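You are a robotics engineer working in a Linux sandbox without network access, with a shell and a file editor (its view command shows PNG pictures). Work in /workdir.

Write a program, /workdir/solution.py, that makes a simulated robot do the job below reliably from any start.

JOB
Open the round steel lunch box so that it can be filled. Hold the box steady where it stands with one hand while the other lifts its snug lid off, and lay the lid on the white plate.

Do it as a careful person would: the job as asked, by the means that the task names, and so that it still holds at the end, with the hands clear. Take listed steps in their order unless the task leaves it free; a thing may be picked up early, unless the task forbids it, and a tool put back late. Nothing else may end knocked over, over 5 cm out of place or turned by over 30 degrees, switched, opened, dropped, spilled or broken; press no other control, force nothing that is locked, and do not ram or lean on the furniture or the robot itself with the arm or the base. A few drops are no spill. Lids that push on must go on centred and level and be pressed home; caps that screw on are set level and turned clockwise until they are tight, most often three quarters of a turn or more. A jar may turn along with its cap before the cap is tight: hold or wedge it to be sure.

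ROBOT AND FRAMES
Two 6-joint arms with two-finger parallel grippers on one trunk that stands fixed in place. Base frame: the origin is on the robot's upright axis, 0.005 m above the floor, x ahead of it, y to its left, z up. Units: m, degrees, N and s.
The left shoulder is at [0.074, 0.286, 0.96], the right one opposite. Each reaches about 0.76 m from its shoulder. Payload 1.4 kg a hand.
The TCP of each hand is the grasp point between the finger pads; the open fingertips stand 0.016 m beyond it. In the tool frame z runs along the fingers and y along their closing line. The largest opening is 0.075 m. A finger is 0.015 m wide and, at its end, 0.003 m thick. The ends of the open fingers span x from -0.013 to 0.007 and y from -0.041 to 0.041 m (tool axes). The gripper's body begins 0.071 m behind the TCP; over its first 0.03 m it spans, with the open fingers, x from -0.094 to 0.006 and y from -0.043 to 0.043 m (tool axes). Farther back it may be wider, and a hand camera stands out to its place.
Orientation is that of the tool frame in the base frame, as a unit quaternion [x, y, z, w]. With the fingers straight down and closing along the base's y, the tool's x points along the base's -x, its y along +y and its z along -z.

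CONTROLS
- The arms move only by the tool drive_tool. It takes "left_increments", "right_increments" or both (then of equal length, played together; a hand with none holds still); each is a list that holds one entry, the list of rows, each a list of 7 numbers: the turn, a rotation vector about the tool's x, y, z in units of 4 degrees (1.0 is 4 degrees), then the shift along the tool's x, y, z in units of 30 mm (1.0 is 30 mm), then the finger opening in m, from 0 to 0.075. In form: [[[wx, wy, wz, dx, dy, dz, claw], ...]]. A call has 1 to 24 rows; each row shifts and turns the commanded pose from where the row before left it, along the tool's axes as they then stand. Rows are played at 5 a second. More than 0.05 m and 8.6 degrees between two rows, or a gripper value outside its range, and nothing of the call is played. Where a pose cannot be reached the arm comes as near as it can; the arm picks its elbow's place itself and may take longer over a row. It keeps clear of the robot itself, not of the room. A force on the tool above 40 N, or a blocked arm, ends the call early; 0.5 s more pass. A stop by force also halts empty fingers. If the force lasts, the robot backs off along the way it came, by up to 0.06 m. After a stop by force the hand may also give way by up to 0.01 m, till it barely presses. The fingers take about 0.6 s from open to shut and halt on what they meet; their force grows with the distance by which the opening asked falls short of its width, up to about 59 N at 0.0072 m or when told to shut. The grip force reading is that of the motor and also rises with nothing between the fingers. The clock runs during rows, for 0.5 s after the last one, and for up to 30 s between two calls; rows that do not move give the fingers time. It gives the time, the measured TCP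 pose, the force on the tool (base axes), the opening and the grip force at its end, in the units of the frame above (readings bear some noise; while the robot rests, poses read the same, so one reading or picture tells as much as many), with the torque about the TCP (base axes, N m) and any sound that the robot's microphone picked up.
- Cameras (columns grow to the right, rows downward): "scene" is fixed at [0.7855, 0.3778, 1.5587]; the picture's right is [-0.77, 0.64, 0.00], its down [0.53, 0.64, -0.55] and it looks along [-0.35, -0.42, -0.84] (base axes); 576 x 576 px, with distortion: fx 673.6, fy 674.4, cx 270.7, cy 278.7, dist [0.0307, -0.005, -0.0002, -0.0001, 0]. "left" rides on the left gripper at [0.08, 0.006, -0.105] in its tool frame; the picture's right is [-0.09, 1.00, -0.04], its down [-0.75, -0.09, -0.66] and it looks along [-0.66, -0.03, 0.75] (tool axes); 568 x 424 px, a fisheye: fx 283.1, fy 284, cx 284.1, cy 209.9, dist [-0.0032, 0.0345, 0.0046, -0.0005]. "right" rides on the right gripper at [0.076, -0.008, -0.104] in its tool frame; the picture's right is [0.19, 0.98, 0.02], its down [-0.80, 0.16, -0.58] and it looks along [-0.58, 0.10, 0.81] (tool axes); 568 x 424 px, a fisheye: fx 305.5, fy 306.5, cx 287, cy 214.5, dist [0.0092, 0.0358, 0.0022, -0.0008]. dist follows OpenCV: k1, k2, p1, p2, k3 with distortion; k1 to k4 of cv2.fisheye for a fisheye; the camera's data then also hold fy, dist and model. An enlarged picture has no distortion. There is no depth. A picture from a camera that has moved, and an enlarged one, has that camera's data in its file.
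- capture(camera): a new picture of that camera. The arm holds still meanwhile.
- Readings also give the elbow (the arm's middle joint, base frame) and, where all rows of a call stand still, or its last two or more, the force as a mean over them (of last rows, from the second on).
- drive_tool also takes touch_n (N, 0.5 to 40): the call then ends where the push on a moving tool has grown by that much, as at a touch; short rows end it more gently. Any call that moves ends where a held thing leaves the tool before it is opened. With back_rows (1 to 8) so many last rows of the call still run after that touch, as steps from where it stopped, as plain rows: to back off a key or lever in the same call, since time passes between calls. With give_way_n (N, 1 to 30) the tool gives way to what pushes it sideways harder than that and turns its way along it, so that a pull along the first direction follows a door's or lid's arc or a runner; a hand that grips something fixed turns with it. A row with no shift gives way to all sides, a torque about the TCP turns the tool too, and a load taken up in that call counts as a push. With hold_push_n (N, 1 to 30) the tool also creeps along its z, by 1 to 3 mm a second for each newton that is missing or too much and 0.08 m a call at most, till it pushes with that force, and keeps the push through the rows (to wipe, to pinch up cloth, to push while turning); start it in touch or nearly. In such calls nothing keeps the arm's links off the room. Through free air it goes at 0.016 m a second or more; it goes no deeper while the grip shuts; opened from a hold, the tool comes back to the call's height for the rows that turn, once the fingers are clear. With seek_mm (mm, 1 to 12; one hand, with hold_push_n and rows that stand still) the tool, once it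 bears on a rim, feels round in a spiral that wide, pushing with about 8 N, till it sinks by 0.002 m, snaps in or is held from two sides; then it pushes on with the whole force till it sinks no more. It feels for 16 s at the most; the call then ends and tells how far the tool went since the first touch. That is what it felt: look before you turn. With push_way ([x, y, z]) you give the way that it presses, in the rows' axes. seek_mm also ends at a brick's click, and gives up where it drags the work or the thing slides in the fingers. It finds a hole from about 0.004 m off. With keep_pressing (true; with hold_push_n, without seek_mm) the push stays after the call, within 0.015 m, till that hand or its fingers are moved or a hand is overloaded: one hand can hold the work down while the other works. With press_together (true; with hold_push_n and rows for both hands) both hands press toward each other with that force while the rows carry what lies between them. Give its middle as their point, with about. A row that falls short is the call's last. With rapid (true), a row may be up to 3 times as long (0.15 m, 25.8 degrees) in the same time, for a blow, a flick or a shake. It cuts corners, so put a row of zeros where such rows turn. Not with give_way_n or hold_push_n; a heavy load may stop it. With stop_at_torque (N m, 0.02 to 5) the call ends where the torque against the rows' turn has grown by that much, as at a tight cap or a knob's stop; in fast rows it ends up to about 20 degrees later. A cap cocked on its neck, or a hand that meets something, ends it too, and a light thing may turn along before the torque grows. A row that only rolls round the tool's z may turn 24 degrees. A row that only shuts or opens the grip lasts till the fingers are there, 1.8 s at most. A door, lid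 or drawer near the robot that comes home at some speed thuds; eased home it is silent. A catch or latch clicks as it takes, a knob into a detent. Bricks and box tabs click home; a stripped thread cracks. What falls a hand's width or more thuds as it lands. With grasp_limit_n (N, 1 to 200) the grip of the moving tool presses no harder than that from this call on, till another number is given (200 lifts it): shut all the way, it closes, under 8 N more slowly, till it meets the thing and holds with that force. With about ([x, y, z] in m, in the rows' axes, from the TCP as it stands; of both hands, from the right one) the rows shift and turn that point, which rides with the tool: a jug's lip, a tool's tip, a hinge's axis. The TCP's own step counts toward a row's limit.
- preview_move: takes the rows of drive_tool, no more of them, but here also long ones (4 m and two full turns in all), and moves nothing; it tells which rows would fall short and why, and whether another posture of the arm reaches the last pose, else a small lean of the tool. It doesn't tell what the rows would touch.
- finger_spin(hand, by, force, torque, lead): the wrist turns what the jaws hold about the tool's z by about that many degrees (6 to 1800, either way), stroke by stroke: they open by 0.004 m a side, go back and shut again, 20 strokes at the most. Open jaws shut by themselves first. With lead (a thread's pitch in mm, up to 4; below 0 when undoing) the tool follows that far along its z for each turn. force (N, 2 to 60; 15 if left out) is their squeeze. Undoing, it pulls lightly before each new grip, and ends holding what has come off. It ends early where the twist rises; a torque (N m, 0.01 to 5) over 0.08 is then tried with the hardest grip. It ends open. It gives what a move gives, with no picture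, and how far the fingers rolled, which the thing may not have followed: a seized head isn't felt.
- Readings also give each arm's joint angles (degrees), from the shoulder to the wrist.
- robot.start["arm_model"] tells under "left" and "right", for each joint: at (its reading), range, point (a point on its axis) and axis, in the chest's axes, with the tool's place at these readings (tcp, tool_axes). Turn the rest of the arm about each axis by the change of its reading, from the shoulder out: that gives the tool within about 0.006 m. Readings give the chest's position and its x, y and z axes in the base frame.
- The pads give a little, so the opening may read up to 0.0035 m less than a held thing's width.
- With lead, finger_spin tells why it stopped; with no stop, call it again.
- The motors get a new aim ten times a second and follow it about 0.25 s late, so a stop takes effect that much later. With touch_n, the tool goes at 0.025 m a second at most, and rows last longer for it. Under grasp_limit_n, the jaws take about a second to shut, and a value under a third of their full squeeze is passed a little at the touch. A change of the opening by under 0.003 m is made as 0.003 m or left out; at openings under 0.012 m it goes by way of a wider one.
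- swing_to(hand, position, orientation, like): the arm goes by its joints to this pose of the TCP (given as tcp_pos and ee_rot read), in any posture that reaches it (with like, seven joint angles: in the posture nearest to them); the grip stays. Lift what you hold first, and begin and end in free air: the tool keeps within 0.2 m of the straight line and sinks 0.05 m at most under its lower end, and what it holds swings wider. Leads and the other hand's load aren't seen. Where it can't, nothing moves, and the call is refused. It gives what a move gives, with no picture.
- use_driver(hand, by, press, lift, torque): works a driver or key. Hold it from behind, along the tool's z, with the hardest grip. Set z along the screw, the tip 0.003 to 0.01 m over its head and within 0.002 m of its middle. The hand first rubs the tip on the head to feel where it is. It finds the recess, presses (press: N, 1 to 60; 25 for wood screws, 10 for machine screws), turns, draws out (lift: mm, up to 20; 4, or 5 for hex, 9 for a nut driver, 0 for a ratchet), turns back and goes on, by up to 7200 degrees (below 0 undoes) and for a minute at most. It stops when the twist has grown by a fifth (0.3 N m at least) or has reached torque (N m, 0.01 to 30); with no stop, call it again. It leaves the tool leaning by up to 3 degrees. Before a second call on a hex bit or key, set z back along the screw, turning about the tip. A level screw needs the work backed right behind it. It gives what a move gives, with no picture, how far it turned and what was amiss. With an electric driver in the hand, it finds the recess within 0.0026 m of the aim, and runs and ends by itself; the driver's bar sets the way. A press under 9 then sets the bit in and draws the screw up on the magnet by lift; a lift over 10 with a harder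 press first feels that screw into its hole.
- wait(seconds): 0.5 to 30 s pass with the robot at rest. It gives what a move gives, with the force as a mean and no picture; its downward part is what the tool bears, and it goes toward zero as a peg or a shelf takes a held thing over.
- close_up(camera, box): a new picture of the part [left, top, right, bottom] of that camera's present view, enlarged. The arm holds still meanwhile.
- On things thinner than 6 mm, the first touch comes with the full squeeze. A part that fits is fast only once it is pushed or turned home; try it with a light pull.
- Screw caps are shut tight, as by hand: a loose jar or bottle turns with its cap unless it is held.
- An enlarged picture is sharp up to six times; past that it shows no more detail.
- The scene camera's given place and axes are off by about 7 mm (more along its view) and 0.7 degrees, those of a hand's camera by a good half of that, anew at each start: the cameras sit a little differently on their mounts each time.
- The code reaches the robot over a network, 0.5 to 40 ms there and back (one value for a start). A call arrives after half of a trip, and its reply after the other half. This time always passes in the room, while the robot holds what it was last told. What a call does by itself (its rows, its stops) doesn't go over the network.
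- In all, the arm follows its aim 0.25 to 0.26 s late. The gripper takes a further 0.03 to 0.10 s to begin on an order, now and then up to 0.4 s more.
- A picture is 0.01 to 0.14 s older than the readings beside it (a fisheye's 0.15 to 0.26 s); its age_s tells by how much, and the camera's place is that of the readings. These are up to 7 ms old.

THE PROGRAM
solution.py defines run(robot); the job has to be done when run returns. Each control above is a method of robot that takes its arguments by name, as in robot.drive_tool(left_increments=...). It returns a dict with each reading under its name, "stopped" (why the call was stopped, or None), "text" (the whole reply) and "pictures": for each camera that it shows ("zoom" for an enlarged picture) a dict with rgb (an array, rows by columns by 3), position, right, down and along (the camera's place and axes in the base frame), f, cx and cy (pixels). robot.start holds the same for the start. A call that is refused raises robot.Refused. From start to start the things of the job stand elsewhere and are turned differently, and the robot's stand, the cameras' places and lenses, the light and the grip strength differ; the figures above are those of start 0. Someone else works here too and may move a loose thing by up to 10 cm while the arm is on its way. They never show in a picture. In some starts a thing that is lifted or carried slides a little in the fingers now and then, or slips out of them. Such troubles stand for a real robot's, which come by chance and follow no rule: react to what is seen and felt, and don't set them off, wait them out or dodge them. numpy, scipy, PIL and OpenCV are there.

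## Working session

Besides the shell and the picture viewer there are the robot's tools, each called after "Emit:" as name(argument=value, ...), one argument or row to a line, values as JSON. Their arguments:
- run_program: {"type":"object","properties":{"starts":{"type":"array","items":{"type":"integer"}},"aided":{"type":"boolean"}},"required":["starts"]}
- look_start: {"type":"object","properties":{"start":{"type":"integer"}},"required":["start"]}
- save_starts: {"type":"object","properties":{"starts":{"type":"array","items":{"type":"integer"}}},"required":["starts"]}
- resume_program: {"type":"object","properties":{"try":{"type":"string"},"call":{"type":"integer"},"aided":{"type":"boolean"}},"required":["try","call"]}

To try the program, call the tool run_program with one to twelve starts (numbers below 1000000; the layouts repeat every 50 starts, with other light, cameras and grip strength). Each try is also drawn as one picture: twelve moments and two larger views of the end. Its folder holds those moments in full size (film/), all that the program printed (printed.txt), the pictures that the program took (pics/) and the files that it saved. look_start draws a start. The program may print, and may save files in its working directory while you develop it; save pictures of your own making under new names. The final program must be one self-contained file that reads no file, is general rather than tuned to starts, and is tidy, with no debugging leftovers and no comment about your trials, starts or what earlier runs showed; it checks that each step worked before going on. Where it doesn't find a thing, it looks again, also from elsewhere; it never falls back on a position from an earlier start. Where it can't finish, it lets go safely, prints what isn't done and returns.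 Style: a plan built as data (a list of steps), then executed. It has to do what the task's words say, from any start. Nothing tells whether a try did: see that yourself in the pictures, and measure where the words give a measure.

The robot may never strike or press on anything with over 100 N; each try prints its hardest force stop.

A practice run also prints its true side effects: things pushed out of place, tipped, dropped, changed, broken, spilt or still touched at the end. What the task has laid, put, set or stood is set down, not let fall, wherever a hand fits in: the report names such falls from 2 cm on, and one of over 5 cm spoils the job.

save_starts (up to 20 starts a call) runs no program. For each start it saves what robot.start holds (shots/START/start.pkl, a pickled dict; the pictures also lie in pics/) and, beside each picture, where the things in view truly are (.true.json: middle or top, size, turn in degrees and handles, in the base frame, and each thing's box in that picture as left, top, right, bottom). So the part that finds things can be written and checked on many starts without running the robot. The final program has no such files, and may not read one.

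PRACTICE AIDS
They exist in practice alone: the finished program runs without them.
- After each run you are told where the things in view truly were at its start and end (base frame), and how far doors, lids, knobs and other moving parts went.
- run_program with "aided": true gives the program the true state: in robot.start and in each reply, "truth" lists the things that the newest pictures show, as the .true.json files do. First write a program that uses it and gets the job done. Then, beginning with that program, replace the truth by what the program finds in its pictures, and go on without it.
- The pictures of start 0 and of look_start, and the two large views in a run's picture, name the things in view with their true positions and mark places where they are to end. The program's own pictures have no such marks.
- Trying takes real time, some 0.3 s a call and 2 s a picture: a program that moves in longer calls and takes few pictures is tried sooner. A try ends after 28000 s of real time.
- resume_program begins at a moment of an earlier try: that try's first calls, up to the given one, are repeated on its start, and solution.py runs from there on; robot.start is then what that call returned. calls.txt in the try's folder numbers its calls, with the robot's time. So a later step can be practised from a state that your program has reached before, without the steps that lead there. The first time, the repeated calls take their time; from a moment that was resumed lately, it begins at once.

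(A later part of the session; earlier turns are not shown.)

View /workdir/dev/m1.png

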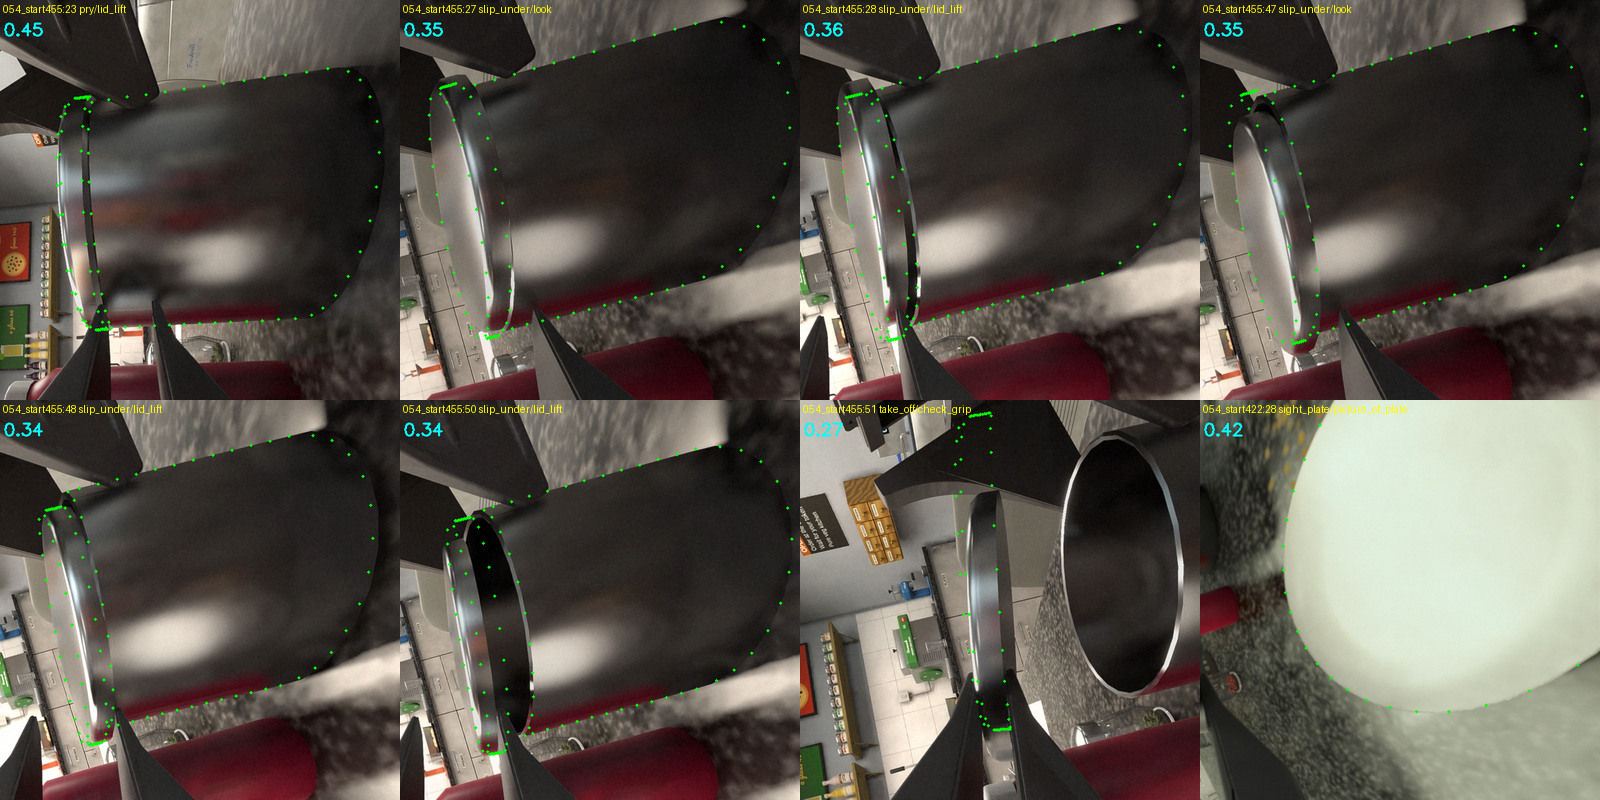

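```bash
cd /workdir && wc -l src/*.py && cat src/a_head.py && cat src/e_job.py
```

```text
   88 src/a_head.py
  339 src/b_vision.py
  257 src/c_motion.py
  124 src/d_plan.py
  436 src/e_job.py
 1244 total
"""Open the round steel lunch box and lay its lid on the white plate.

Box and lid are both wider than the jaws. The right hand takes the box between
its open fingertips and the left hand pushes it into them from the other side.
The left jaws then spread: one tip stays on the wall, the other lifts the lid
by its overhang. The loose lid is drawn out a little, gripped by its faces,
lifted off and set down on the plate.
"""
import re
from contextlib import suppress
from dataclasses import dataclass, field, replace
from functools import partial
from itertools import cycle, product

import cv2
import numpy as np
from scipy.interpolate import interp1d
from scipy.ndimage import gaussian_filter1d, grey_closing, maximum_filter1d
from scipy.spatial.transform import Rotation

UP = np.array([0.0, 0.0, 1.0])

# The things (m). The box's place is the middle of its rim.
BOX_RADIUS, BOX_HEIGHT = 0.0548, 0.100
LID_RADIUS, LID_EDGE = 0.0568, 0.011
PLATE_RADIUS, PLATE_HEIGHT, PLATE_DEPTH = 0.105, 0.019, 0.013
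BOTTLE_RADIUS, BOTTLE_HEIGHT = 0.028, 0.15
WORK_AREA = ((0.36, 0.90), (-0.36, 0.46))
TABLE = 0.745  # about; it only tells the search where to look

# The hands (m, tool frame).
WIDE_OPEN = 0.075
TIP = np.array([0.004, 0.0, 0.016])         # corner of the fingertips on the camera's side
OTHER_TIP = np.array([-0.007, 0.0, 0.016])  # their other corner
FINGER_EDGES = (
    ((0.0055, 0.0186, -0.0372), (0.0055, 0.0068, -0.0082), (0.0055, 0.0059, -0.0012), (0.0055, 0.0025, 0.0178)),
    ((0.0115, 0.0, -0.0492), (0.006, -0.0003, 0.0058), (0.0055, 0.0, 0.0148)),
    ((-0.037, 0.0, -0.0272), (-0.019, 0.0, 0.0028), (-0.0065, 0.0004, 0.0188)),
)

STRETCHES = 12  # parts in which each curve of an outline is matched


class Setback(Exception):
    """A step did not work."""


def require(condition, otherwise):
    if not condition:
        raise Setback(otherwise)


def unit(v):
    return v / np.maximum(np.linalg.norm(v, axis=-1, keepdims=True), 1e-12)


def heading(degrees):
    """Level unit vector(s) at an angle from the base's x axis."""
    a = np.radians(degrees)
    return np.stack([np.cos(a), np.sin(a), np.zeros_like(a)], -1)


def bearing(v):
    return np.degrees(np.arctan2(v[..., 1], v[..., 0]))


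def flat(v):
    return v * [1.0, 1.0, 0.0]


def apart(a, b):
    """Distance as seen from above."""
    return np.linalg.norm(flat(a - b), axis=-1)


def turn(rotvec):
    return Rotation.from_rotvec(rotvec).as_matrix()


def rotvec_of(matrix):
    return Rotation.from_matrix(matrix).as_rotvec()


def distance(pose, other):
    """How far apart two poses are (m); a degree of turn counts as about a millimetre."""
    return max(np.linalg.norm(pose[0] - other[0]), 0.057 * np.linalg.norm(rotvec_of(pose[1] @ other[1].T)))


# ------------------------------------------------------------------- the job

SHUT, LOOSE, SLID = ON_BOX = "fast on the box", "loose on the box", "off centre on the box"
HELD, LAID, LOST = OFF_BOX = "in the left hand", "on the plate", "not on the plate"
FIRST_PUSH = 13.0            # N asked of each arm until the hold is seen to be good
PUSHES = (30.0, 34.0, 34.0)  # and then in each pry
HEAVES = (0.5, 1.5, 2.5)     # N with which the lifter bears upward meanwhile; more would tip the box
MOST_ASKEW = 24.0            # degrees off square at which the lifter's fingertips still hold on the wall
MOST_ASIDE = 46.0            # degrees off the holder's heading at which a push still keeps the box between its tips
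GRIP_ASIDE = 27.0            # the same if the holder grips as well
HOLDER_GRIP = 7.0            # N; a harder grip would squeeze the box out from between the fingertips
ROUNDS = 8


class Job:
    """What is known of the things, and the steps that work on them."""

    def __init__(self, robot):
        self.rig = Rig(robot)
        self.lifter, self.holder = self.arms = self.rig.left, self.rig.right
        self.state = SHUT
        self.box = self.plate = None                # places by the scene's camera
        self.bottle = np.array([2.0, 0.0, TABLE])   # out of the way until it is seen
        self.seen = {}                              # the box by each hand's camera
        self.misses = []                            # places where the lifter's camera showed no box
        self.least_score = 0.35                     # of a sighting; less once a pried lid may hide the rim
        self.stance = self.contacts = None
        self.push = self.push_way = self.heave = self.slack = 0.0
        self.remedies = cycle((SLID, SHUT))         # what is supposed, in turn, of a loose lid that will not lift
        self.lid = self.dish = self.lay_way = None  # the held lid in the tool frame; the plate by the hand's camera

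    # looking

    def outlooks(self):
        """Pictures of the table, each from another place."""
        yield self.rig.picture()
        for arm in self.holder, self.lifter:
            self.rig.sweep({arm: posture(arm, (arm.pose[0] + [0.08, 0.0, 0.08], level_axes(0.0, 65.0)), arm.joints)[0]})
            pic = self.rig.picture(arm.name)
            self.rig.park(arm)
            yield pic

    def search(self, spot, places, name):
        for pic in self.outlooks():
            place, score = spot(pic, places)
            dbg(name, place, score)
            if score > 0.24 + 0.04 * sum(apart(place, miss) < 0.02 for miss in self.misses):
                return place
        raise Setback(f"the {name} is not to be seen")

    def track_bottle(self):
        self.bottle = find_bottle(map(self.rig.picture, ("scene", "left", "right")), self.bottle)
        dbg('bottle', self.bottle)

    def picture_of_box(self, arm, shift):
        return self.rig.close_up(arm, drum(self.seen[arm].centre, LID_RADIUS + shift, -BOX_HEIGHT, LID_EDGE + shift + 0.005))

    def look(self, arm, shift=0.008, lean=3.0, slack=0.0):
        box = self.seen[arm]
        box = fit_shut_box(self.picture_of_box(arm, shift), box, shift, lean)
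        require(box.score > self.least_score - slack, f"the {arm.name} camera does not show the box where it was")
        self.seen[arm] = box
        dbg(self, arm)

    def lid_lift(self, *likely):
        """Look how far the lid's edge is up."""
        box = self.seen[self.lifter]
        box = fit_loose_lid(self.picture_of_box(self.lifter, 0.012), box, self.stance.push, likely)
        require(box.score > 0.24, "the left camera does not show the box where it was")
        self.seen[self.lifter] = box
        dbg(self, self.lifter)
        return box.shape[2]

    def fingertip(self):
        """The lifter's lower tip against the box: depth under the rim, bearing of the box's middle, and pitch."""
        box, arm = self.seen[self.lifter], self.lifter
        offset = box.offset_of(arm.place_of(lower_tip(arm.width)))
        return -offset[2], bearing(-offset), np.degrees(np.arcsin(arm.pose[1][:, 1] @ turn(box.tilt) @ unit(flat(offset))))

    def aside(self):
        """Degrees by which the push comes from one side of the holder."""
        return self.push_way + 180.0 - bearing(self.holder.pose[1][:, 2])

    # moving

    def home_in(self, arm, place, claw):
        """Move and look by turns until a hand's own camera shows it at its place by the box."""
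        for _ in range(3):
            self.rig.reach({arm: place(self.seen[arm])}, {arm: claw}, speed=0.04)
            self.look(arm)
            miss = distance(arm.pose, place(self.seen[arm]))
            if miss < 0.003:
                break
        require(miss < 0.006, f"the {arm.name} hand does not get to its place by the box")

    def touch(self, place, claw):
        """Bring the lifter's lower fingertip against the wall, and the box lightly against the holder."""
        arm = self.lifter
        self.home_in(arm, lambda box: arm.swung(place(box), -0.011), claw)
        gap = (place(self.seen[arm])[0] - arm.pose[0]) @ unit(arm.swung(arm.pose, 0.01)[0] - arm.pose[0])
        self.contacts = {arm: arm.swung(arm.pose, gap), self.holder: self.holder.pose}
        self.push_way = self.stance.push
        self.press(2.0)

    def leaning(self, push, count):
        """Aims that press along a chord of the box, from the lifter's fingertip to between the holder's."""
        out = np.clip(self.push_way, self.stance.hold_way - 210.0, self.stance.hold_way - 150.0)
        point = BOX_RADIUS * heading(out) - UP * PRY_DEPTH
        across = push * heading((self.push_way + out) / 2)
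        return {arm: arm.lean_to(self.contacts[arm], force, self.seen[arm].centre + point, count)
                for arm, force in zip(self.arms, (across + UP * self.heave, -across))}

    def allowed(self, push):
        """Whether the arms' aims for this push keep clear of each other."""
        aims = self.leaning(push, 1)
        call = {arm: calls_for({arm: aim}, {}, 1)[0][arm][0] for arm, aim in aims.items()}
        waits = {arm: np.tile([0.0] * 6 + [arm.claw], (len(call[other]), 1)) for arm, other in (self.arms, self.arms[::-1])}
        return self.rig.in_reach({self.holder: (np.vstack([call[self.holder], waits[self.holder]]), None),
                                  self.lifter: (np.vstack([waits[self.lifter], call[self.lifter]]), None)})

    def press(self, push, claws=None, count=6):
        """Press the box between the hands, as hard as asked or as the robot allows."""
        most = max(self.push - 4.0, FIRST_PUSH)
        while most < push and self.allowed(1.065 * (most + 1.0)):
            most += 1.0
        push = min(push, most)
        while push > FIRST_PUSH and not self.rig.can_play(self.leaning(push, count), claws):
            push -= 1.0
        self.push = max(push, self.push)
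        self.rig.play(self.leaning(push, count), claws)
        self.push = push
        risen = [arm.pose[0][2] - self.contacts[arm][0][2] for arm in self.arms]
        dbg('slant %.0f' % (1000 * (risen[0] - risen[1])))
        require(push < FIRST_PUSH or risen[0] - risen[1] < 0.008, "the box begins to tip")

    def relax(self):
        self.heave = 0.0
        if self.push > 3.0:
            self.press(1.0, {self.holder: WIDE_OPEN}, count=8)

    def back_off(self):
        """Stop pressing and take the lifter's fingertips clear of box and lid."""
        arm = self.lifter
        self.relax()
        if self.contacts:
            self.contacts, self.push = None, 0.0
            self.rig.glide({arm: (arm.pose[0] - heading(self.stance.push) * 0.018, arm.pose[1])}, speed=0.03, free=False)

    def withdraw(self):
        """Take the hands back along their fingers, up, and to where they were parked."""
        with suppress(Setback):
            self.back_off()
        out = [arm for arm in self.arms if not arm.is_parked()]
        low = [arm for arm in out if arm.pose[0][2] < SAFE_HEIGHT - 0.05]
        if low:
            self.rig.glide({arm: (arm.pose[0] - 0.04 * flat(arm.pose[1][:, 2]), arm.pose[1]) for arm in low},
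                           speed=0.04, free=False)
            self.rig.glide({arm: (flat(arm.pose[0]) + UP * SAFE_HEIGHT, arm.pose[1]) for arm in low}, speed=0.1)
        for arm in out:
            self.rig.park(arm)

    # the steps

    def survey(self):
        self.withdraw()
        if self.state == HELD and not self.has_lid():
            self.state = LOST
        self.track_bottle()
        self.plate = self.search(spot_plate, grid(PLATE_HEIGHT, 0.004), "plate")
        if self.state in ON_BOX:
            places = grid(BOX_HEIGHT, 0.003)
            self.box = self.search(spot_box, places[apart(places, self.plate) > 0.12], "box")

    def find_lid(self):
        """See whether the lid lies on the plate; if not, the hands will look for it on the box."""
        pic = self.rig.close_up(None, drum(self.plate, PLATE_RADIUS + 0.01))
        lid = fit_outline(pic, lid_outline, Sighting(self.plate - UP * PLATE_DEPTH), (0.03, 0.03, 0.008))
        dbg('onplate', 0, lid.score, lid.centre - self.plate)
        self.state = LAID if lid.score > 0.16 and apart(lid.centre, self.plate) < PLATE_RADIUS - LID_RADIUS else SLID

    def inspect(self):
        self.find_lid()
        require(self.state == LAID, "the plate is empty")

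    def hover(self):
        box = self.seen[self.lifter] = Sighting(self.box)
        stance, _ = choose_stance(*self.arms, self.box, self.bottle)
        poses = stance.lifter(box, 0.05, HOVER, 10.0), stance.holder(box, 0.05, HOVER)
        self.rig.sweep({arm: posture(arm, pose)[0] for arm, pose in zip(self.arms, poses)},
                       dict.fromkeys(self.arms, WIDE_OPEN))
        for arm in self.arms:
            self.rig.calibrate(arm)
        self.misses.append(self.box)
        self.look(self.lifter, 0.035, 6.0, slack=0.04)
        self.misses.pop()
        self.track_bottle()
        self.seen[self.holder] = Sighting(flat(self.seen[self.lifter].centre) + UP * self.box[2])
        self.stance, _ = choose_stance(*self.arms, self.seen[self.holder].centre, self.bottle)
        dbg(self)

    def stand_off(self):
        self.back_off()
        self.rig.glide({self.lifter: self.stance.lifter(self.seen[self.lifter], STAND_OFF, 0.008, 2.0),
                        self.holder: self.stance.holder(self.seen[self.holder], STAND_OFF, 0.018)},
                       {self.lifter: 0.0, self.holder: WIDE_OPEN}, speed=0.08)
        self.look(self.holder, 0.03, 7.0)
        self.look(self.lifter, 0.02, 5.0)
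        require(apart(*(box.centre for box in self.seen.values())) < 0.035, "the hands' cameras disagree on its place")

    def nudge(self):
        """Push the loose lid with the holder's open fingertips till it overhangs on the lifter's side."""
        arm, place = self.holder, partial(self.stance.holder, rise=HOLD_DEPTH + LID_EDGE)
        self.home_in(arm, partial(place, gap=0.018), WIDE_OPEN)
        for gap in -0.001, 0.02:
            self.rig.reach({arm: place(self.seen[arm], gap)}, speed=0.02)
        self.state = LOOSE

    def cradle(self):
        """Set the holder's open fingertips to the wall; the one that the push is aimed at stays a little short."""
        arm = self.holder
        self.home_in(arm, partial(self.stance.holder, gap=0.016), WIDE_OPEN)
        position, axes = self.stance.holder(self.seen[arm], 0.0005)
        aside = 0.0045 * (heading(self.stance.push) @ axes[:, 1]) * axes[:, 1]
        self.rig.reach({arm: (position + aside, axes)}, speed=0.04)

    def bear_on(self):
        """Set the lifter's shut fingertips on the wall where neither they nor the box will slide away."""
        stance = replace(self.stance)
        for self.slack in 0.0, 0.0, 1.0, 2.0, 3.0:
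            self.back_off()
            self.touch(stance.lifter, 0.0)
            self.press(FIRST_PUSH)
            if self.bears_well(self.slack):
                return
            stance.push += 0.35 * (self.stance.push - self.push_way)
        raise Setback("they do not come squarely on the wall")

    def hold(self):
        self.press(PUSHES[0])
        if abs(self.aside()) < GRIP_ASIDE:
            self.rig.play({}, {self.holder: WIDE_OPEN - CLAW_STEP}, grasp_limit_n=HOLDER_GRIP)
        for _ in range(3):
            require(self.bears_well(self.slack + 3.0), "it does not stand squarely between the hands")
            miss = self.fingertip()[2] - PRY_PITCH
            if abs(miss) < 1.0:
                break
            position, axes = self.contacts[self.lifter]
            self.contacts[self.lifter] = position, turn(heading(self.stance.push - 90.0) * np.radians(miss)) @ axes
            self.press(self.push, count=4)

    def bears_well(self, slack):
        """Look and feel whether the box is pressed squarely between the hands, with some degrees of slack."""
        self.look(self.lifter, 0.012, 5.0)
        depth, self.push_way, pitch = self.fingertip()
        askew = bearing(self.lifter.pose[1][:, 2]) - self.push_way
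        squeeze = (self.holder.force - self.lifter.force) @ heading(self.stance.push) / 2
        dbg('N %.0f/%.0f' % (squeeze, self.push))
        dbg('askew %.0f/%.0f' % (askew, self.aside()))
        return (squeeze > 0.4 * self.push and 0.004 < depth < 0.015 + slack / 2000 and abs(pitch - PRY_PITCH) < 6.0
                and abs(askew) < MOST_ASKEW + slack and abs(self.aside()) < MOST_ASIDE + slack)

    def spread(self, opening, push, heave):
        """Open the lifter's jaws while its lower fingertip keeps its place on the wall."""
        arm = self.lifter
        position, axes = self.contacts[arm]
        self.contacts[arm] = position - 0.56 * (opening - arm.claw) * axes[:, 1], axes
        self.heave = heave
        self.press(push, {arm: opening}, count=10)
        dbg('N %.0f/%.0f' % ((self.holder.force - self.lifter.force) @ heading(self.stance.push) / 2, self.push))

    def pry(self):
        """Lift the lid's edge out of its seat with the upper fingertip, and let it down again, loose."""
        self.least_score = 0.26
        opening = self.fingertip()[0] + PRY_LIFT
        for push, heave in zip(PUSHES, HEAVES):
            self.spread(opening, push, heave)
            lift = self.lid_lift(0.0, 0.005, 0.01)
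            opening += PRY_LIFT
            if lift > 0.003 or self.rig.lid_sound == "pop":
                break
            require(self.fingertip()[2] > PRY_PITCH - 3.0, "the box begins to tip")
        else:
            raise Setback("the lid has not come up")
        if lift < 0.003:
            self.spread(opening, self.push, 0.0)
        self.relax()
        self.rig.play({}, {self.lifter: 0.0}, count=4)
        if self.rig.lid_sound == "snap":
            self.rig.lid_sound = None
            raise Setback("the lid has snapped on again")
        self.state = LOOSE

    def slip_under(self):
        """Run the lower fingertip up the wall till it has lifted the lid's edge and stands over the rim."""
        arm, stance = self.lifter, replace(self.stance, lid_lean=0.0)
        self.back_off()
        self.touch(partial(stance.lifter, height=-0.009, pitch=GRIP_PITCH, opening=WIDE_OPEN), WIDE_OPEN)
        self.look(arm)
        self.rig.play({}, {arm: max(WIDE_OPEN - 2 * (self.fingertip()[0] + 0.011), 0.026)}, count=10)
        for further in 0.0, 0.006, 0.006:
            if further:
                self.contacts[arm] = self.contacts[arm][0] + UP * further, self.contacts[arm][1]
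                self.press(1.0)
            self.lid_lift(0.0, 0.005, 0.01, 0.015)
            depth, _, pitch = self.fingertip()
            if depth < -0.004:
                return
            if pitch < GRIP_PITCH - 6.0:
                break
        self.state = next(self.remedies) if self.rig.lid_sound == "pop" else SHUT
        raise Setback("the fingertip has not lifted the lid's edge")

    def take_off(self):
        arm, stance, box = self.lifter, replace(self.stance, lid_lean=0.0), self.seen[self.lifter]
        self.rig.glide({arm: stance.lifter(box, -GRIP_DEPTH, 0.011, GRIP_PITCH, arm.claw)}, speed=0.02, free=False)
        self.rig.play({}, {arm: 0.0}, count=8)
        if not self.has_lid():
            self.state = SLID
            self.rig.play({}, {arm: 0.03}, count=5)
            self.rig.glide({arm: stance.lifter(box, 0.0, 0.006, GRIP_PITCH, arm.claw)}, speed=0.02, free=False)
            raise Setback("the lid is not between the fingers")
        self.state, self.contacts = HELD, None
        self.lid = (box.centre + heading(stance.push) * 0.006 - arm.pose[0]) @ arm.pose[1]
        self.lid[1] = arm.width / 2 + 0.001
        self.rig.glide({arm: (arm.pose[0] + UP * 0.05 - heading(stance.lid_way) * 0.025, arm.pose[1])}, speed=0.03)
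        self.check_grip()

    def has_lid(self):
        return 0.01 < self.lifter.width < 0.016

    def check_grip(self):
        """Make sure that the lid is still in the fingers, and see how it sits there."""
        arm = self.lifter
        require(self.has_lid(), "the lid has slipped out")
        guess = Sighting(arm.place_of(self.lid), np.cross(arm.pose[1][:, 1], UP))
        lid = fit_outline(self.rig.close_up(arm, drum(guess.centre, LID_RADIUS + 0.02, -0.02, 0.03)), lid_outline, guess, (0.012, 0.012, 0.006), 3.0)
        dbg(self.lid * 1000, (lid.centre - arm.pose[0]) @ arm.pose[1] * 1000)
        if lid.score > 0.4:
            self.lid[::2] = ((lid.centre - arm.pose[0]) @ arm.pose[1])[::2]

    def carry(self):
        arm, box = self.lifter, self.seen[self.lifter]
        self.track_bottle()
        self.dish = Sighting(self.plate + UP * (box.centre[2] - self.box[2]), box.tilt)
        self.lay_way = choose_lay_way(arm, self.dish, self.lid, self.bottle)
        end = lay_pose(self.dish, self.lay_way, self.lid, CARRY_HEIGHT)
        if arm.is_parked():
            self.rig.sweep({arm: posture(arm, end)[0]})
        else:
            for pose in choose_detour(arm.pose, end, self.lid, self.bottle), end:
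                self.rig.glide({arm: pose}, speed=0.08)

    def picture_of_plate(self, shift):
        return self.rig.close_up(self.lifter, drum(self.dish.centre, PLATE_RADIUS + shift))

    def sight_plate(self):
        pic, expected = self.picture_of_plate(0.08), self.dish.centre
        places = grid(expected[2] - TABLE, 0.003)
        place, score = spot_plate(pic, places[apart(places, expected) < 0.12])
        dbg('spot', score, place - expected)
        dish = fit_outline(pic, plate_outline, replace(self.dish, centre=place), 0.025, 4.0)
        require(dish.score > 0.42 and apart(dish.centre, expected) < 0.06, "it is not where it was")
        self.dish = dish

    def lower(self):
        self.rig.glide({self.lifter: lay_pose(self.dish, self.lay_way, self.lid, 0.035)}, speed=0.04)
        self.check_grip()
        dish = fit_outline(self.picture_of_plate(0.02), plate_outline, self.dish, 0.01, 4.0)
        require(dish.score > 0.3 or outline_scores(self.rig.picture(), plate_outline, self.plate) > 0.3,
                "the plate is not where it was")
        if dish.score > 0.38:
            self.dish = dish

    def set_down(self):
        """Set the lid's far edge down, lower its near edge on the lower finger, and draw that out from under it."""
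        arm, way = self.lifter, heading(self.lay_way)
        position, axes = lay_pose(self.dish, self.lay_way, self.lid, 0.0)
        self.rig.glide({arm: (position, axes)}, speed=0.04, free=False)
        near = flat(self.dish.offset_of(position + axes @ lower_tip(LID_EDGE)))
        self.state = LAID
        for back, height in (0.012, 0.005), (0.037, 0.007), (0.072, 0.09):
            pose = self.dish.pose_with(near - way * back + UP * (height - PLATE_DEPTH),
                                       upright_axes(self.lay_way, LEAVE_PITCH), lower_tip(0.05))
            self.rig.glide({arm: pose}, {arm: 0.05}, speed=0.03, free=False)

    def give_up(self):
        """Tell what isn't done, set down what is held and take the hands away."""
        print(f"Not done: the lid has not been seen lying on the plate. It was last taken to be {self.state}.")
        for action in [self.carry, self.set_down] * (self.state == HELD) + [self.withdraw]:
            with suppress(Setback, self.rig.robot.Refused):
                action()


@dataclass
class Step:
    name: str
    action: object
    states: tuple  # where the lid is when this step is needed


PLAN = [
    Step("find the box and the plate", Job.survey, ON_BOX + OFF_BOX),
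    Step("find the lid", Job.find_lid, (LOST, LAID)),
    Step("bring the hands over the box", Job.hover, ON_BOX),
    Step("lower the hands on both sides of the box", Job.stand_off, ON_BOX),
    Step("nudge the lid toward the left hand", Job.nudge, (SLID,)),
    Step("take the box between the right fingertips", Job.cradle, ON_BOX),
    Step("set the left fingertips under the lid's edge", Job.bear_on, (SHUT,)),
    Step("hold the box fast", Job.hold, (SHUT,)),
    Step("pry the lid loose", Job.pry, (SHUT,)),
    Step("get a finger under the lid", Job.slip_under, (LOOSE,)),
    Step("grip the lid and lift it off", Job.take_off, (LOOSE,)),
    Step("carry the lid to the plate", Job.carry, (HELD,)),
    Step("see the plate under the lid", Job.sight_plate, (HELD,)),
    Step("lower the lid", Job.lower, (HELD,)),
    Step("set the lid down", Job.set_down, (HELD,)),
    Step("take the hands away", Job.survey, (LAID,)),
    Step("see the lid on the plate", Job.inspect, (LAID,)),
]


def run(robot):
    """Go through the plan; after a setback begin again, leaving out what is done."""
    job = Job(robot)
    for _ in range(ROUNDS):
        for step in PLAN:
            try:
                if job.state in step.states:
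                    step.action(job)
            except (Setback, robot.Refused) as why:
                print(f"Could not {step.name}: {why}")
                break
        else:
            print("Done: the box is open and its lid lies on the plate.")
            return
    job.give_up()
```

```bash
cd /workdir && cat src/c_motion.py src/d_plan.py && cat dev/mk.sh && cat dev/s.sh
```

```text
# ---------------------------------------------------------------------- arms

JOINTS = [0, 1, 3, 4, 5, 6]
STICKY = [1, 2]
CLAW_STEP = 0.0031
STIFFNESS = np.radians([80.0, 80.0, 80.0, 14.0, 14.0, 14.0])  # N m a degree
FRICTION_LAG = np.array([0.25, 0.9, 0.45, 0.35, 0.35, 0.3])      # degrees, first guess


class Arm:
    """Model and state of one arm. A pose is (position, axes)."""

    def __init__(self, start, name):
        model = start["arm_model"][name]
        chest, origin = np.array(start["chest axes"]).T, np.array(start["chest position"])
        self.name = name
        self.zero = np.array(model["at"])[JOINTS]
        self.low, self.high = np.array(model["range"])[JOINTS].T
        self.points = np.array(model["point"])[JOINTS] @ chest.T + origin
        self.axes = unit(np.array(model["axis"])[JOINTS] @ chest.T)
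        self.tool = chest @ model["tcp"] + origin, turn(rotvec_of(chest @ np.array(model["tool_axes"]).T))
        self.read(start)
        self.aim = self.parked = self.joints
        self.claw = min(self.width, WIDE_OPEN)
        self.lag = np.array([-FRICTION_LAG, FRICTION_LAG])
        self.first_view = start["pictures"][name], self.pose
        self.camera_error = np.zeros(3)

    def read(self, reply):
        self.pose = (np.array(reply[f"{self.name}_tcp_pos"]),
                     Rotation.from_quat(reply[f"{self.name}_ee_rot"]).as_matrix())
        self.width = reply[f"{self.name}_grip_width"]
        self.force = np.array(reply[f"{self.name}_contact_force"])
        self.joints = self.solve(self.pose, np.array(reply[f"{self.name}_joint angles"])[JOINTS], -2.0)[0]

    def is_parked(self):
        return np.abs(self.joints - self.parked).max() < 5.0

    def place_of(self, point):
        return self.pose[0] + self.pose[1] @ point

    def view(self):
        """The data of the hand's camera where it is now."""
        pic, (position, axes) = self.first_view
        turned = self.pose[1] @ axes.T
        return {**pic, **{key: turned @ pic[key] for key in ("right", "down", "along")},
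                "position": self.pose[0] + turned @ (pic["position"] - position)}

    def chain(self, joints):
        """Tool pose, and a point and the direction of each joint's axis."""
        turned, moved, points, axes = np.eye(3), np.zeros(3), [], []
        for step, point, axis in zip(turn(self.axes * np.radians(joints - self.zero)[:, None]), self.points, self.axes):
            points.append(turned @ point + moved)
            axes.append(turned @ axis)
            turned, moved = turned @ step, turned @ (point - step @ point) + moved
        return (turned @ self.tool[0] + moved, turned @ self.tool[1]), np.array(points), np.array(axes)

    def solve(self, pose, joints, margin=0.5, fine=False):
        """Joints nearest to the pose, beginning with the given ones, and the miss in m.

        A fine move leaves the stickiest joints alone, and cares for the place more than for the turn.
        """
        weight = 0.04 if fine else 0.2
        for _ in range(40):
            (position, axes), points, directions = self.chain(joints)
            miss = np.r_[pose[0] - position, weight * rotvec_of(pose[1] @ axes.T)]
            jacobian = np.vstack([np.cross(directions, position - points).T, weight * directions.T])
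            pull = jacobian.T @ miss
            jacobian[:, (joints <= self.low + margin) & (pull < 0) | (joints >= self.high - margin) & (pull > 0)] = 0
            jacobian[:, STICKY] *= not fine
            damping = 1e-5 + 0.02 * np.linalg.norm(miss)
            step = np.degrees(np.linalg.solve(jacobian.T @ jacobian + damping * np.eye(6), jacobian.T @ miss))
            largest = np.abs(step).max()
            if largest < 0.005:
                break
            joints = np.clip(joints + step * min(1.0, 20.0 / largest), self.low + margin, self.high - margin)
        return joints, np.linalg.norm(miss)

    def swung(self, pose, length):
        """The pose after the first joint alone has carried the hand so far toward the other arm."""
        step = turn(self.axes[0] * length / apart(pose[0], self.points[0]))
        return self.points[0] + step @ (pose[0] - self.points[0]), step @ pose[1]

    def line_to(self, pose, speed):
        """Joints along a straight way from the present pose, a row's length apart."""
        shift, rotvec = pose[0] - self.pose[0], rotvec_of(pose[1] @ self.pose[1].T)
        length = max(np.linalg.norm(shift), 0.15 * np.linalg.norm(rotvec))
        trimmed = self.solve(pose, self.joints, fine=True)[0]
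        if length < 0.015 and distance(self.chain(trimmed)[0], pose) < 0.003:
            return self.sweep_to(trimmed)
        path = [self.joints]
        for s in eased(length / speed):
            path.append(self.solve((self.pose[0] + s * shift, turn(s * rotvec) @ self.pose[1]), path[-1])[0])

    def sweep_to(self, joints):
        """Joints turning evenly from the present ones to the given ones."""
        shares = np.r_[0.0, eased(np.abs(joints - self.joints).max() / 25.0)]
        return self.joints + shares[:, None] * (joints - self.joints)

    def ahead(self, way):
        """How far each joint's aim must lead it for a move one way (-1), the other (1), or none."""
        return self.lag.mean(0) + way * (self.lag[1] - self.lag[0]) / 2

    def lead(self, path):
        """Aims for a path, each as far ahead as the joint's friction holds it back."""
        way = np.clip((path[-1] - path[0]) / 0.12, -1, 1)
        steps = np.diff(path, axis=0)
        way = np.where(np.abs(steps) > 0.05, np.sign(steps), way)
        if len(way) > 2:
            way[-1] = way[-2]
        return path[1:] + self.ahead(way)

    def learn_lag(self, path):
        """After a move through free air, note how far each joint stayed behind."""
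        way = np.sign(self.aim - path[-1] - self.lag.mean(0))
        behind = np.clip(way * (self.aim - self.joints), 0.0, 2.2 * FRICTION_LAG)
        for j in np.flatnonzero(np.abs(path[-1] - path[0]) > 0.12):
            side = int(way[j] > 0)
            self.lag[side, j] += 0.4 * (way[j] * behind[j] - self.lag[side, j])

    def lean_to(self, pose, force, point, count):
        """Aims that end so far past a pose that the soft joints push with a force at a point."""
        joints = self.solve(pose, self.joints)[0]
        _, points, axes = self.chain(joints)
        strain = np.cross(axes, point - points) @ force / STIFFNESS
        way = np.clip((joints - self.joints) / 0.5, -1, 1)
        return np.linspace(self.aim, joints + self.ahead(way) + strain, count + 1)[1:]

    def rows(self, aims, claw):
        """Rows for drive_tool from aim to aim; the fingers go to claw in steps that they can make."""
        positions, axes = map(np.array, zip(*(self.chain(aim)[0] for aim in aims)))
        turns = rotvec_of(axes[:-1].transpose(0, 2, 1) @ axes[1:])
        shifts = np.einsum("ni,nij->nj", np.diff(positions, axis=0), axes[:-1])
        steps = np.clip(abs(claw - self.claw) // CLAW_STEP, 1, len(turns))
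        shares = np.ceil(np.arange(1, len(aims)) * steps / len(turns)) / steps
        claws = np.clip(self.claw + shares * (claw - self.claw), 0.0, WIDE_OPEN)
        return np.column_stack([np.degrees(turns) / 4, shifts / 0.03, claws])


def eased(seconds):
    """Shares of a way, one for each row, with a soft start and end."""
    count = max(3, int(np.ceil(5 * seconds)))
    return 0.5 - 0.5 * np.cos(np.pi * np.arange(1, count + 1) / count)


def calls_for(aims, claws, count):
    """Cut joint aims into calls of drive_tool: for each, its rows and last aim by arm."""
    count = max([count, *map(len, aims.values())])
    paths = {arm: [arm.aim, *aims.get(arm, [])] for arm in {**aims, **claws}}
    times = np.arange(count + 1.0)
    curves = {arm: interp1d(times, path + path[-1:] * (count + 1 - len(path)), axis=0) for arm, path in paths.items()}
    while True:
        rows = {arm: arm.rows(curve(times), claws.get(arm, arm.claw)) for arm, curve in curves.items()}
        sizes = np.linalg.norm([own[:, :6].reshape(-1, 2, 3) for own in rows.values()], axis=-1)
        too_long = (sizes > [2.0, 1.5]).any((0, 2))
        if not too_long.any():
            break
        times = np.sort(np.r_[times, (times[:-1] + times[1:])[too_long] / 2])
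    return [{arm: (rows[arm][first:first + 24], curves[arm](times[:first + 25][-1])) for arm in paths}
            for first in range(0, len(times) - 1, 24)]


def increments(call):
    return {f"{arm.name}_increments": [rows.tolist()] for arm, (rows, _) in call.items()}


class Rig:
    """The robot's two arms and its cameras."""

    def __init__(self, robot):
        self.robot = robot
        self.left, self.right = Arm(robot.start, "left"), Arm(robot.start, "right")
        self.lid_sound = None  # the last one heard: "pop" as it comes loose, "snap" as it goes on

    def in_reach(self, call):
        return "fall short" not in self.robot.preview_move(**increments(call))["text"]

    def can_play(self, aims, claws=None):
        return self.in_reach(calls_for(aims, claws or {}, 1)[0])

    def take_in(self, reply):
        """Note a move's readings. A stop puts the aims of both arms where the arms are."""
        self.lid_sound = [self.lid_sound, *re.findall("pop|snap", str(reply.get("heard")))][-1]
        for arm in self.left, self.right:
            arm.read(reply)
            if reply["stopped"]:
                arm.aim = arm.joints
        require(not reply["stopped"], reply["stopped"])

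    def play(self, aims, claws=None, count=1, **options):
        """Play joint aims and finger openings, by arm, over at least count rows."""
        for call in calls_for(aims, claws or {}, count):
            require(self.in_reach(call), "a move is out of reach")
            reply = self.robot.drive_tool(**increments(call), **options)
            for arm, (rows, aim) in call.items():
                arm.aim, arm.claw = aim, rows[-1, 6]
            self.take_in(reply)

    def follow(self, paths, claws):
        """Take the joints along their paths, and make sure that they got there."""
        self.play({arm: arm.lead(path) for arm, path in paths.items()}, claws)
        for arm, path in paths.items():
            if distance(arm.pose, arm.chain(path[-1])[0]) > 0.03:
                arm.aim = arm.joints
                raise Setback(f"the {arm.name} hand is not where it was sent")

    def glide(self, poses, claws=None, speed=0.06, free=True):
        """Move straight to the poses; free says that nothing is touched on the way."""
        paths = {arm: arm.line_to(pose, speed) for arm, pose in poses.items()}
        self.follow(paths, claws)
        for arm in poses if free else ():
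            arm.learn_lag(paths[arm])

    def sweep(self, joints, claws=None):
        """Turn the joints evenly to the given ones."""
        self.follow({arm: arm.sweep_to(own) for arm, own in joints.items()}, claws)

    def park(self, arm):
        """Swing an arm to where it began, which also clears any error that its rows have added up."""
        position, orientation, joints = (self.robot.start[f"{arm.name}_{key}"]
                                         for key in ("tcp_pos", "ee_rot", "joint angles"))
        reply = self.robot.swing_to(hand=arm.name, position=position, orientation=orientation, like=joints)
        arm.aim = arm.parked
        self.take_in(reply)

    def reach(self, poses, claws=None, speed=0.06, within=0.002):
        """Glide through free air and make up what is missing."""
        for _ in range(3):
            self.glide(poses, claws, speed)
            poses = {arm: pose for arm, pose in poses.items() if np.linalg.norm(arm.pose[0] - pose[0]) > within}
            if not poses:
                break

    def picture(self, camera="scene"):
        return self.robot.capture(camera=camera)["pictures"][camera]

    def close_up(self, arm, points):
        """An enlarged picture that shows the points, from the arm's camera or else the scene's."""
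        box = frame_for(arm.view() if arm else self.robot.start["pictures"]["scene"], points)
        pic = self.robot.close_up(camera=arm.name if arm else "scene", box=box)["pictures"]["zoom"]
        if arm:
            pic["position"] = pic["position"] - arm.pose[1] @ arm.camera_error
        return pic

    def calibrate(self, arm):
        """Find from the open fingers in its picture how far a hand's camera is off its given place."""
        position, axes = arm.pose
        corners = [(x, y, z) for x, z in ((0.015, 0.03), (-0.04, -0.03), (0.005, -0.04)) for y in (-0.062, 0.062)]
        pic = self.close_up(arm, position + np.array(corners) @ axes.T)
        local = {**pic, **{key: pic[key] @ axes for key in ("right", "down", "along")},
                 "position": (pic["position"] - position) @ axes}
        tips = fit_outline(local, finger_outline, Sighting(TIP), 0.01, 0.6)
        arm.camera_error = arm.camera_error + tips.centre - TIP
        return tips.score


# ------------------------------------------------------------ where hands go

HOLD_PITCH, HOLD_DEPTH = 20.0, 0.010    # holding hand: degrees down, m under the rim
PRY_PITCH, PRY_DEPTH = -3.0, 0.009      # lid hand while it pries
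PRY_LIFT = 0.004                        # by which each pry spreads the jaws further
GRIP_PITCH, GRIP_DEPTH = 11.0, 0.027    # the same while it takes the lid, m in from the wall
LAY_PITCH, LEAVE_PITCH = 22.0, 42.0     # while it sets the lid down and slips out from under it
STAND_OFF = 0.035
HOVER = 0.09
CARRY_HEIGHT = 0.115
SAFE_HEIGHT = TABLE + BOX_HEIGHT + 0.11


def level_axes(way, pitch):
    """Tool along a heading and pitched down, with a level closing line."""
    y = heading(way + 90.0)
    z = turn(y * np.radians(pitch)) @ heading(way)
    return np.column_stack([np.cross(y, z), y, z])


def upright_axes(way, pitch):
    """The same with one finger above the other, and the camera to the right."""
    return level_axes(way, pitch) @ turn([0.0, 0.0, -np.pi / 2])


def lower_tip(opening):
    """The inner end of the lower finger of an upright hand, in the tool frame."""
    return TIP + [0.0, opening / 2, 0.0]


@dataclass
class Stance:
    """Headings (degrees) of the push across the box and of the two hands."""
    push: float
    lid_way: float
    lid_lean: float
    hold_way: float

    def holder(self, box, gap=0.0, rise=0.0):
        back = np.sqrt(BOX_RADIUS ** 2 - WIDE_OPEN ** 2 / 4) + gap
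        return box.pose_with(UP * (rise - HOLD_DEPTH) - heading(self.hold_way) * back,
                             level_axes(self.hold_way, HOLD_PITCH), OTHER_TIP)

    def lifter(self, box, gap=0.0, height=-PRY_DEPTH, pitch=PRY_PITCH, opening=0.0):
        axes = (turn(heading(self.push + 90.0) * np.radians(pitch))
                @ turn(heading(self.push) * np.radians(-self.lid_lean)) @ upright_axes(self.lid_way, 0.0))
        square = min(gap, 0.012)
        offset = UP * height - heading(self.push) * (BOX_RADIUS + square) - heading(self.lid_way) * (gap - square)
        return box.pose_with(offset, axes, lower_tip(opening))


def clearance(pose, opening, bottle):
    """Gap between a hand's outline and the bottle, seen from above."""
    outline = [(x, side * (opening / 2 + thick), z) for side in (1, -1)
               for z, thick, back in ((0.016, 0.003, 0.0), (-0.015, 0.012, -0.025), (-0.045, 0.02, -0.055),
                                      (-0.07, 0.03, -0.095), (-0.1, 0.02, -0.09))
               for x in (0.007, back / 2, back)]
    outline += [(x, y, z) for z in (-0.13, -0.17, -0.21) for x in (-0.085, 0.0) for y in (-0.04, 0.04)]
    return apart(np.array(outline) @ pose[1].T + pose[0], bottle).min() - BOTTLE_RADIUS


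def posture(arm, pose, seed=None):
    """Joints for a pose and a cost that grows as they near their limits."""
    seed = np.array([15.0, 60.0, 80.0, -30.0, 50.0, 90.0 if arm.name == "left" else -30.0]) if seed is None else seed
    joints, miss = arm.solve(pose, seed)
    room = np.minimum(joints - arm.low, arm.high - joints)
    return joints, 1000 * miss + np.maximum(1 - room / [10, 8, 55, 8, 22, 8], 0) ** 2 @ [3, 3, 10, 3, 3, 3]


def choose_stance(lifter, holder, centre, bottle):
    """The most nearly opposed pair of hand poses that is in reach and clear of the bottle."""
    box = Sighting(centre)

    def cost_of(arm, pose, opening):
        return posture(arm, pose)[1] + 6 * max(1 - clearance(pose, opening, bottle) / 0.045, 0) ** 2

    hold_costs = {way: cost_of(holder, Stance(0, 0, 0, way).holder(box), WIDE_OPEN)
                  for way in np.arange(50.0, 111.0, 2.0)}
    best, least = None, np.inf
    for askew, lean, push in product((14.0, 18.0, 10.0), (0.0, 8.0, 16.0), np.arange(-110.0, -61.0, 2.0)):
        hold_cost, hold_way = min((cost + ((push + 180 - way) / 30) ** 4 + ((push + 180 - way) / 40) ** 2, way)
                                  for way, cost in hold_costs.items())
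        cost = hold_cost + ((askew - 13) / 10) ** 2 + (lean / 16) ** 2 + ((push + 88) / 60) ** 2
        if cost < least:
            stance = Stance(push, push + askew, lean, hold_way)
            cost += cost_of(lifter, stance.lifter(box), 0.0) + 0.1 * posture(lifter, stance.lifter(box, STAND_OFF))[1]
            if cost < least:
                best, least = stance, cost
    return best, least


def lay_pose(plate, way, lid, height):
    """Pose that has the held lid sloping down to its far edge, so high above the plate's floor."""
    far_edge = lid + [0.0, 0.0, LID_RADIUS]
    offset = heading(way) * (LID_RADIUS - 0.005) + UP * (height - PLATE_DEPTH)
    return plate.pose_with(offset, upright_axes(way, LAY_PITCH), far_edge)


def choose_lay_way(arm, plate, lid, bottle):
    """The heading from which the lid is best laid on the plate."""
    def cost(way):
        poses = [lay_pose(plate, way, lid, height) for height in (0.0, CARRY_HEIGHT)]
        return (sum(posture(arm, pose, arm.joints)[1] for pose in poses) + ((way + 35) / 40) ** 2
                + 6 * max(1 - clearance(poses[0], LID_EDGE, bottle) / 0.045, 0) ** 2)

    return min(np.arange(-75.0, 16.0, 10.0), key=cost)


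def choose_detour(start, end, lid, bottle):
    """A pose between two others by way of which hand and lid keep clear of the bottle."""
    def between(a, b, share):
        return a[0] + share * (b[0] - a[0]), turn(share * rotvec_of(b[1] @ a[1].T)) @ a[1]

    def room(pose):
        return min(clearance(pose, LID_EDGE, bottle), apart(pose[0] + pose[1] @ lid, bottle) - LID_RADIUS - BOTTLE_RADIUS)

    def least_room(via):
        return min(0.04, *(room(between(via, pose, share)) for pose in (start, end) for share in (0.0, 0.3, 0.6)))

    position, axes = between(start, end, 0.4)
    position[2] = start[0][2]
    return max(((position - [back, 0.0, 0.0], axes) for back in (0.0, 0.015, 0.03, 0.045)), key=least_room)


#!/bin/bash
cd /workdir; cat src/[a-e]_*.py > dev/sol.py
if [ "$1" = dev ]; then cat dev/sol.py dev/wrap.py > solution.py; fi
if [ "$1" = final ]; then grep -v "dbg(" dev/sol.py > solution.py; fi
#!/bin/bash
python3 /workdir/dev/sm.py "$@" | sed -E 's/lift [-0-9]+,[-0-9]+,/l/g; s/ 0\.[0-9]+ z/ z/g; s/\([-0-9,]+\)//g; s/0\.([0-9][0-9])/.\1/g'
```

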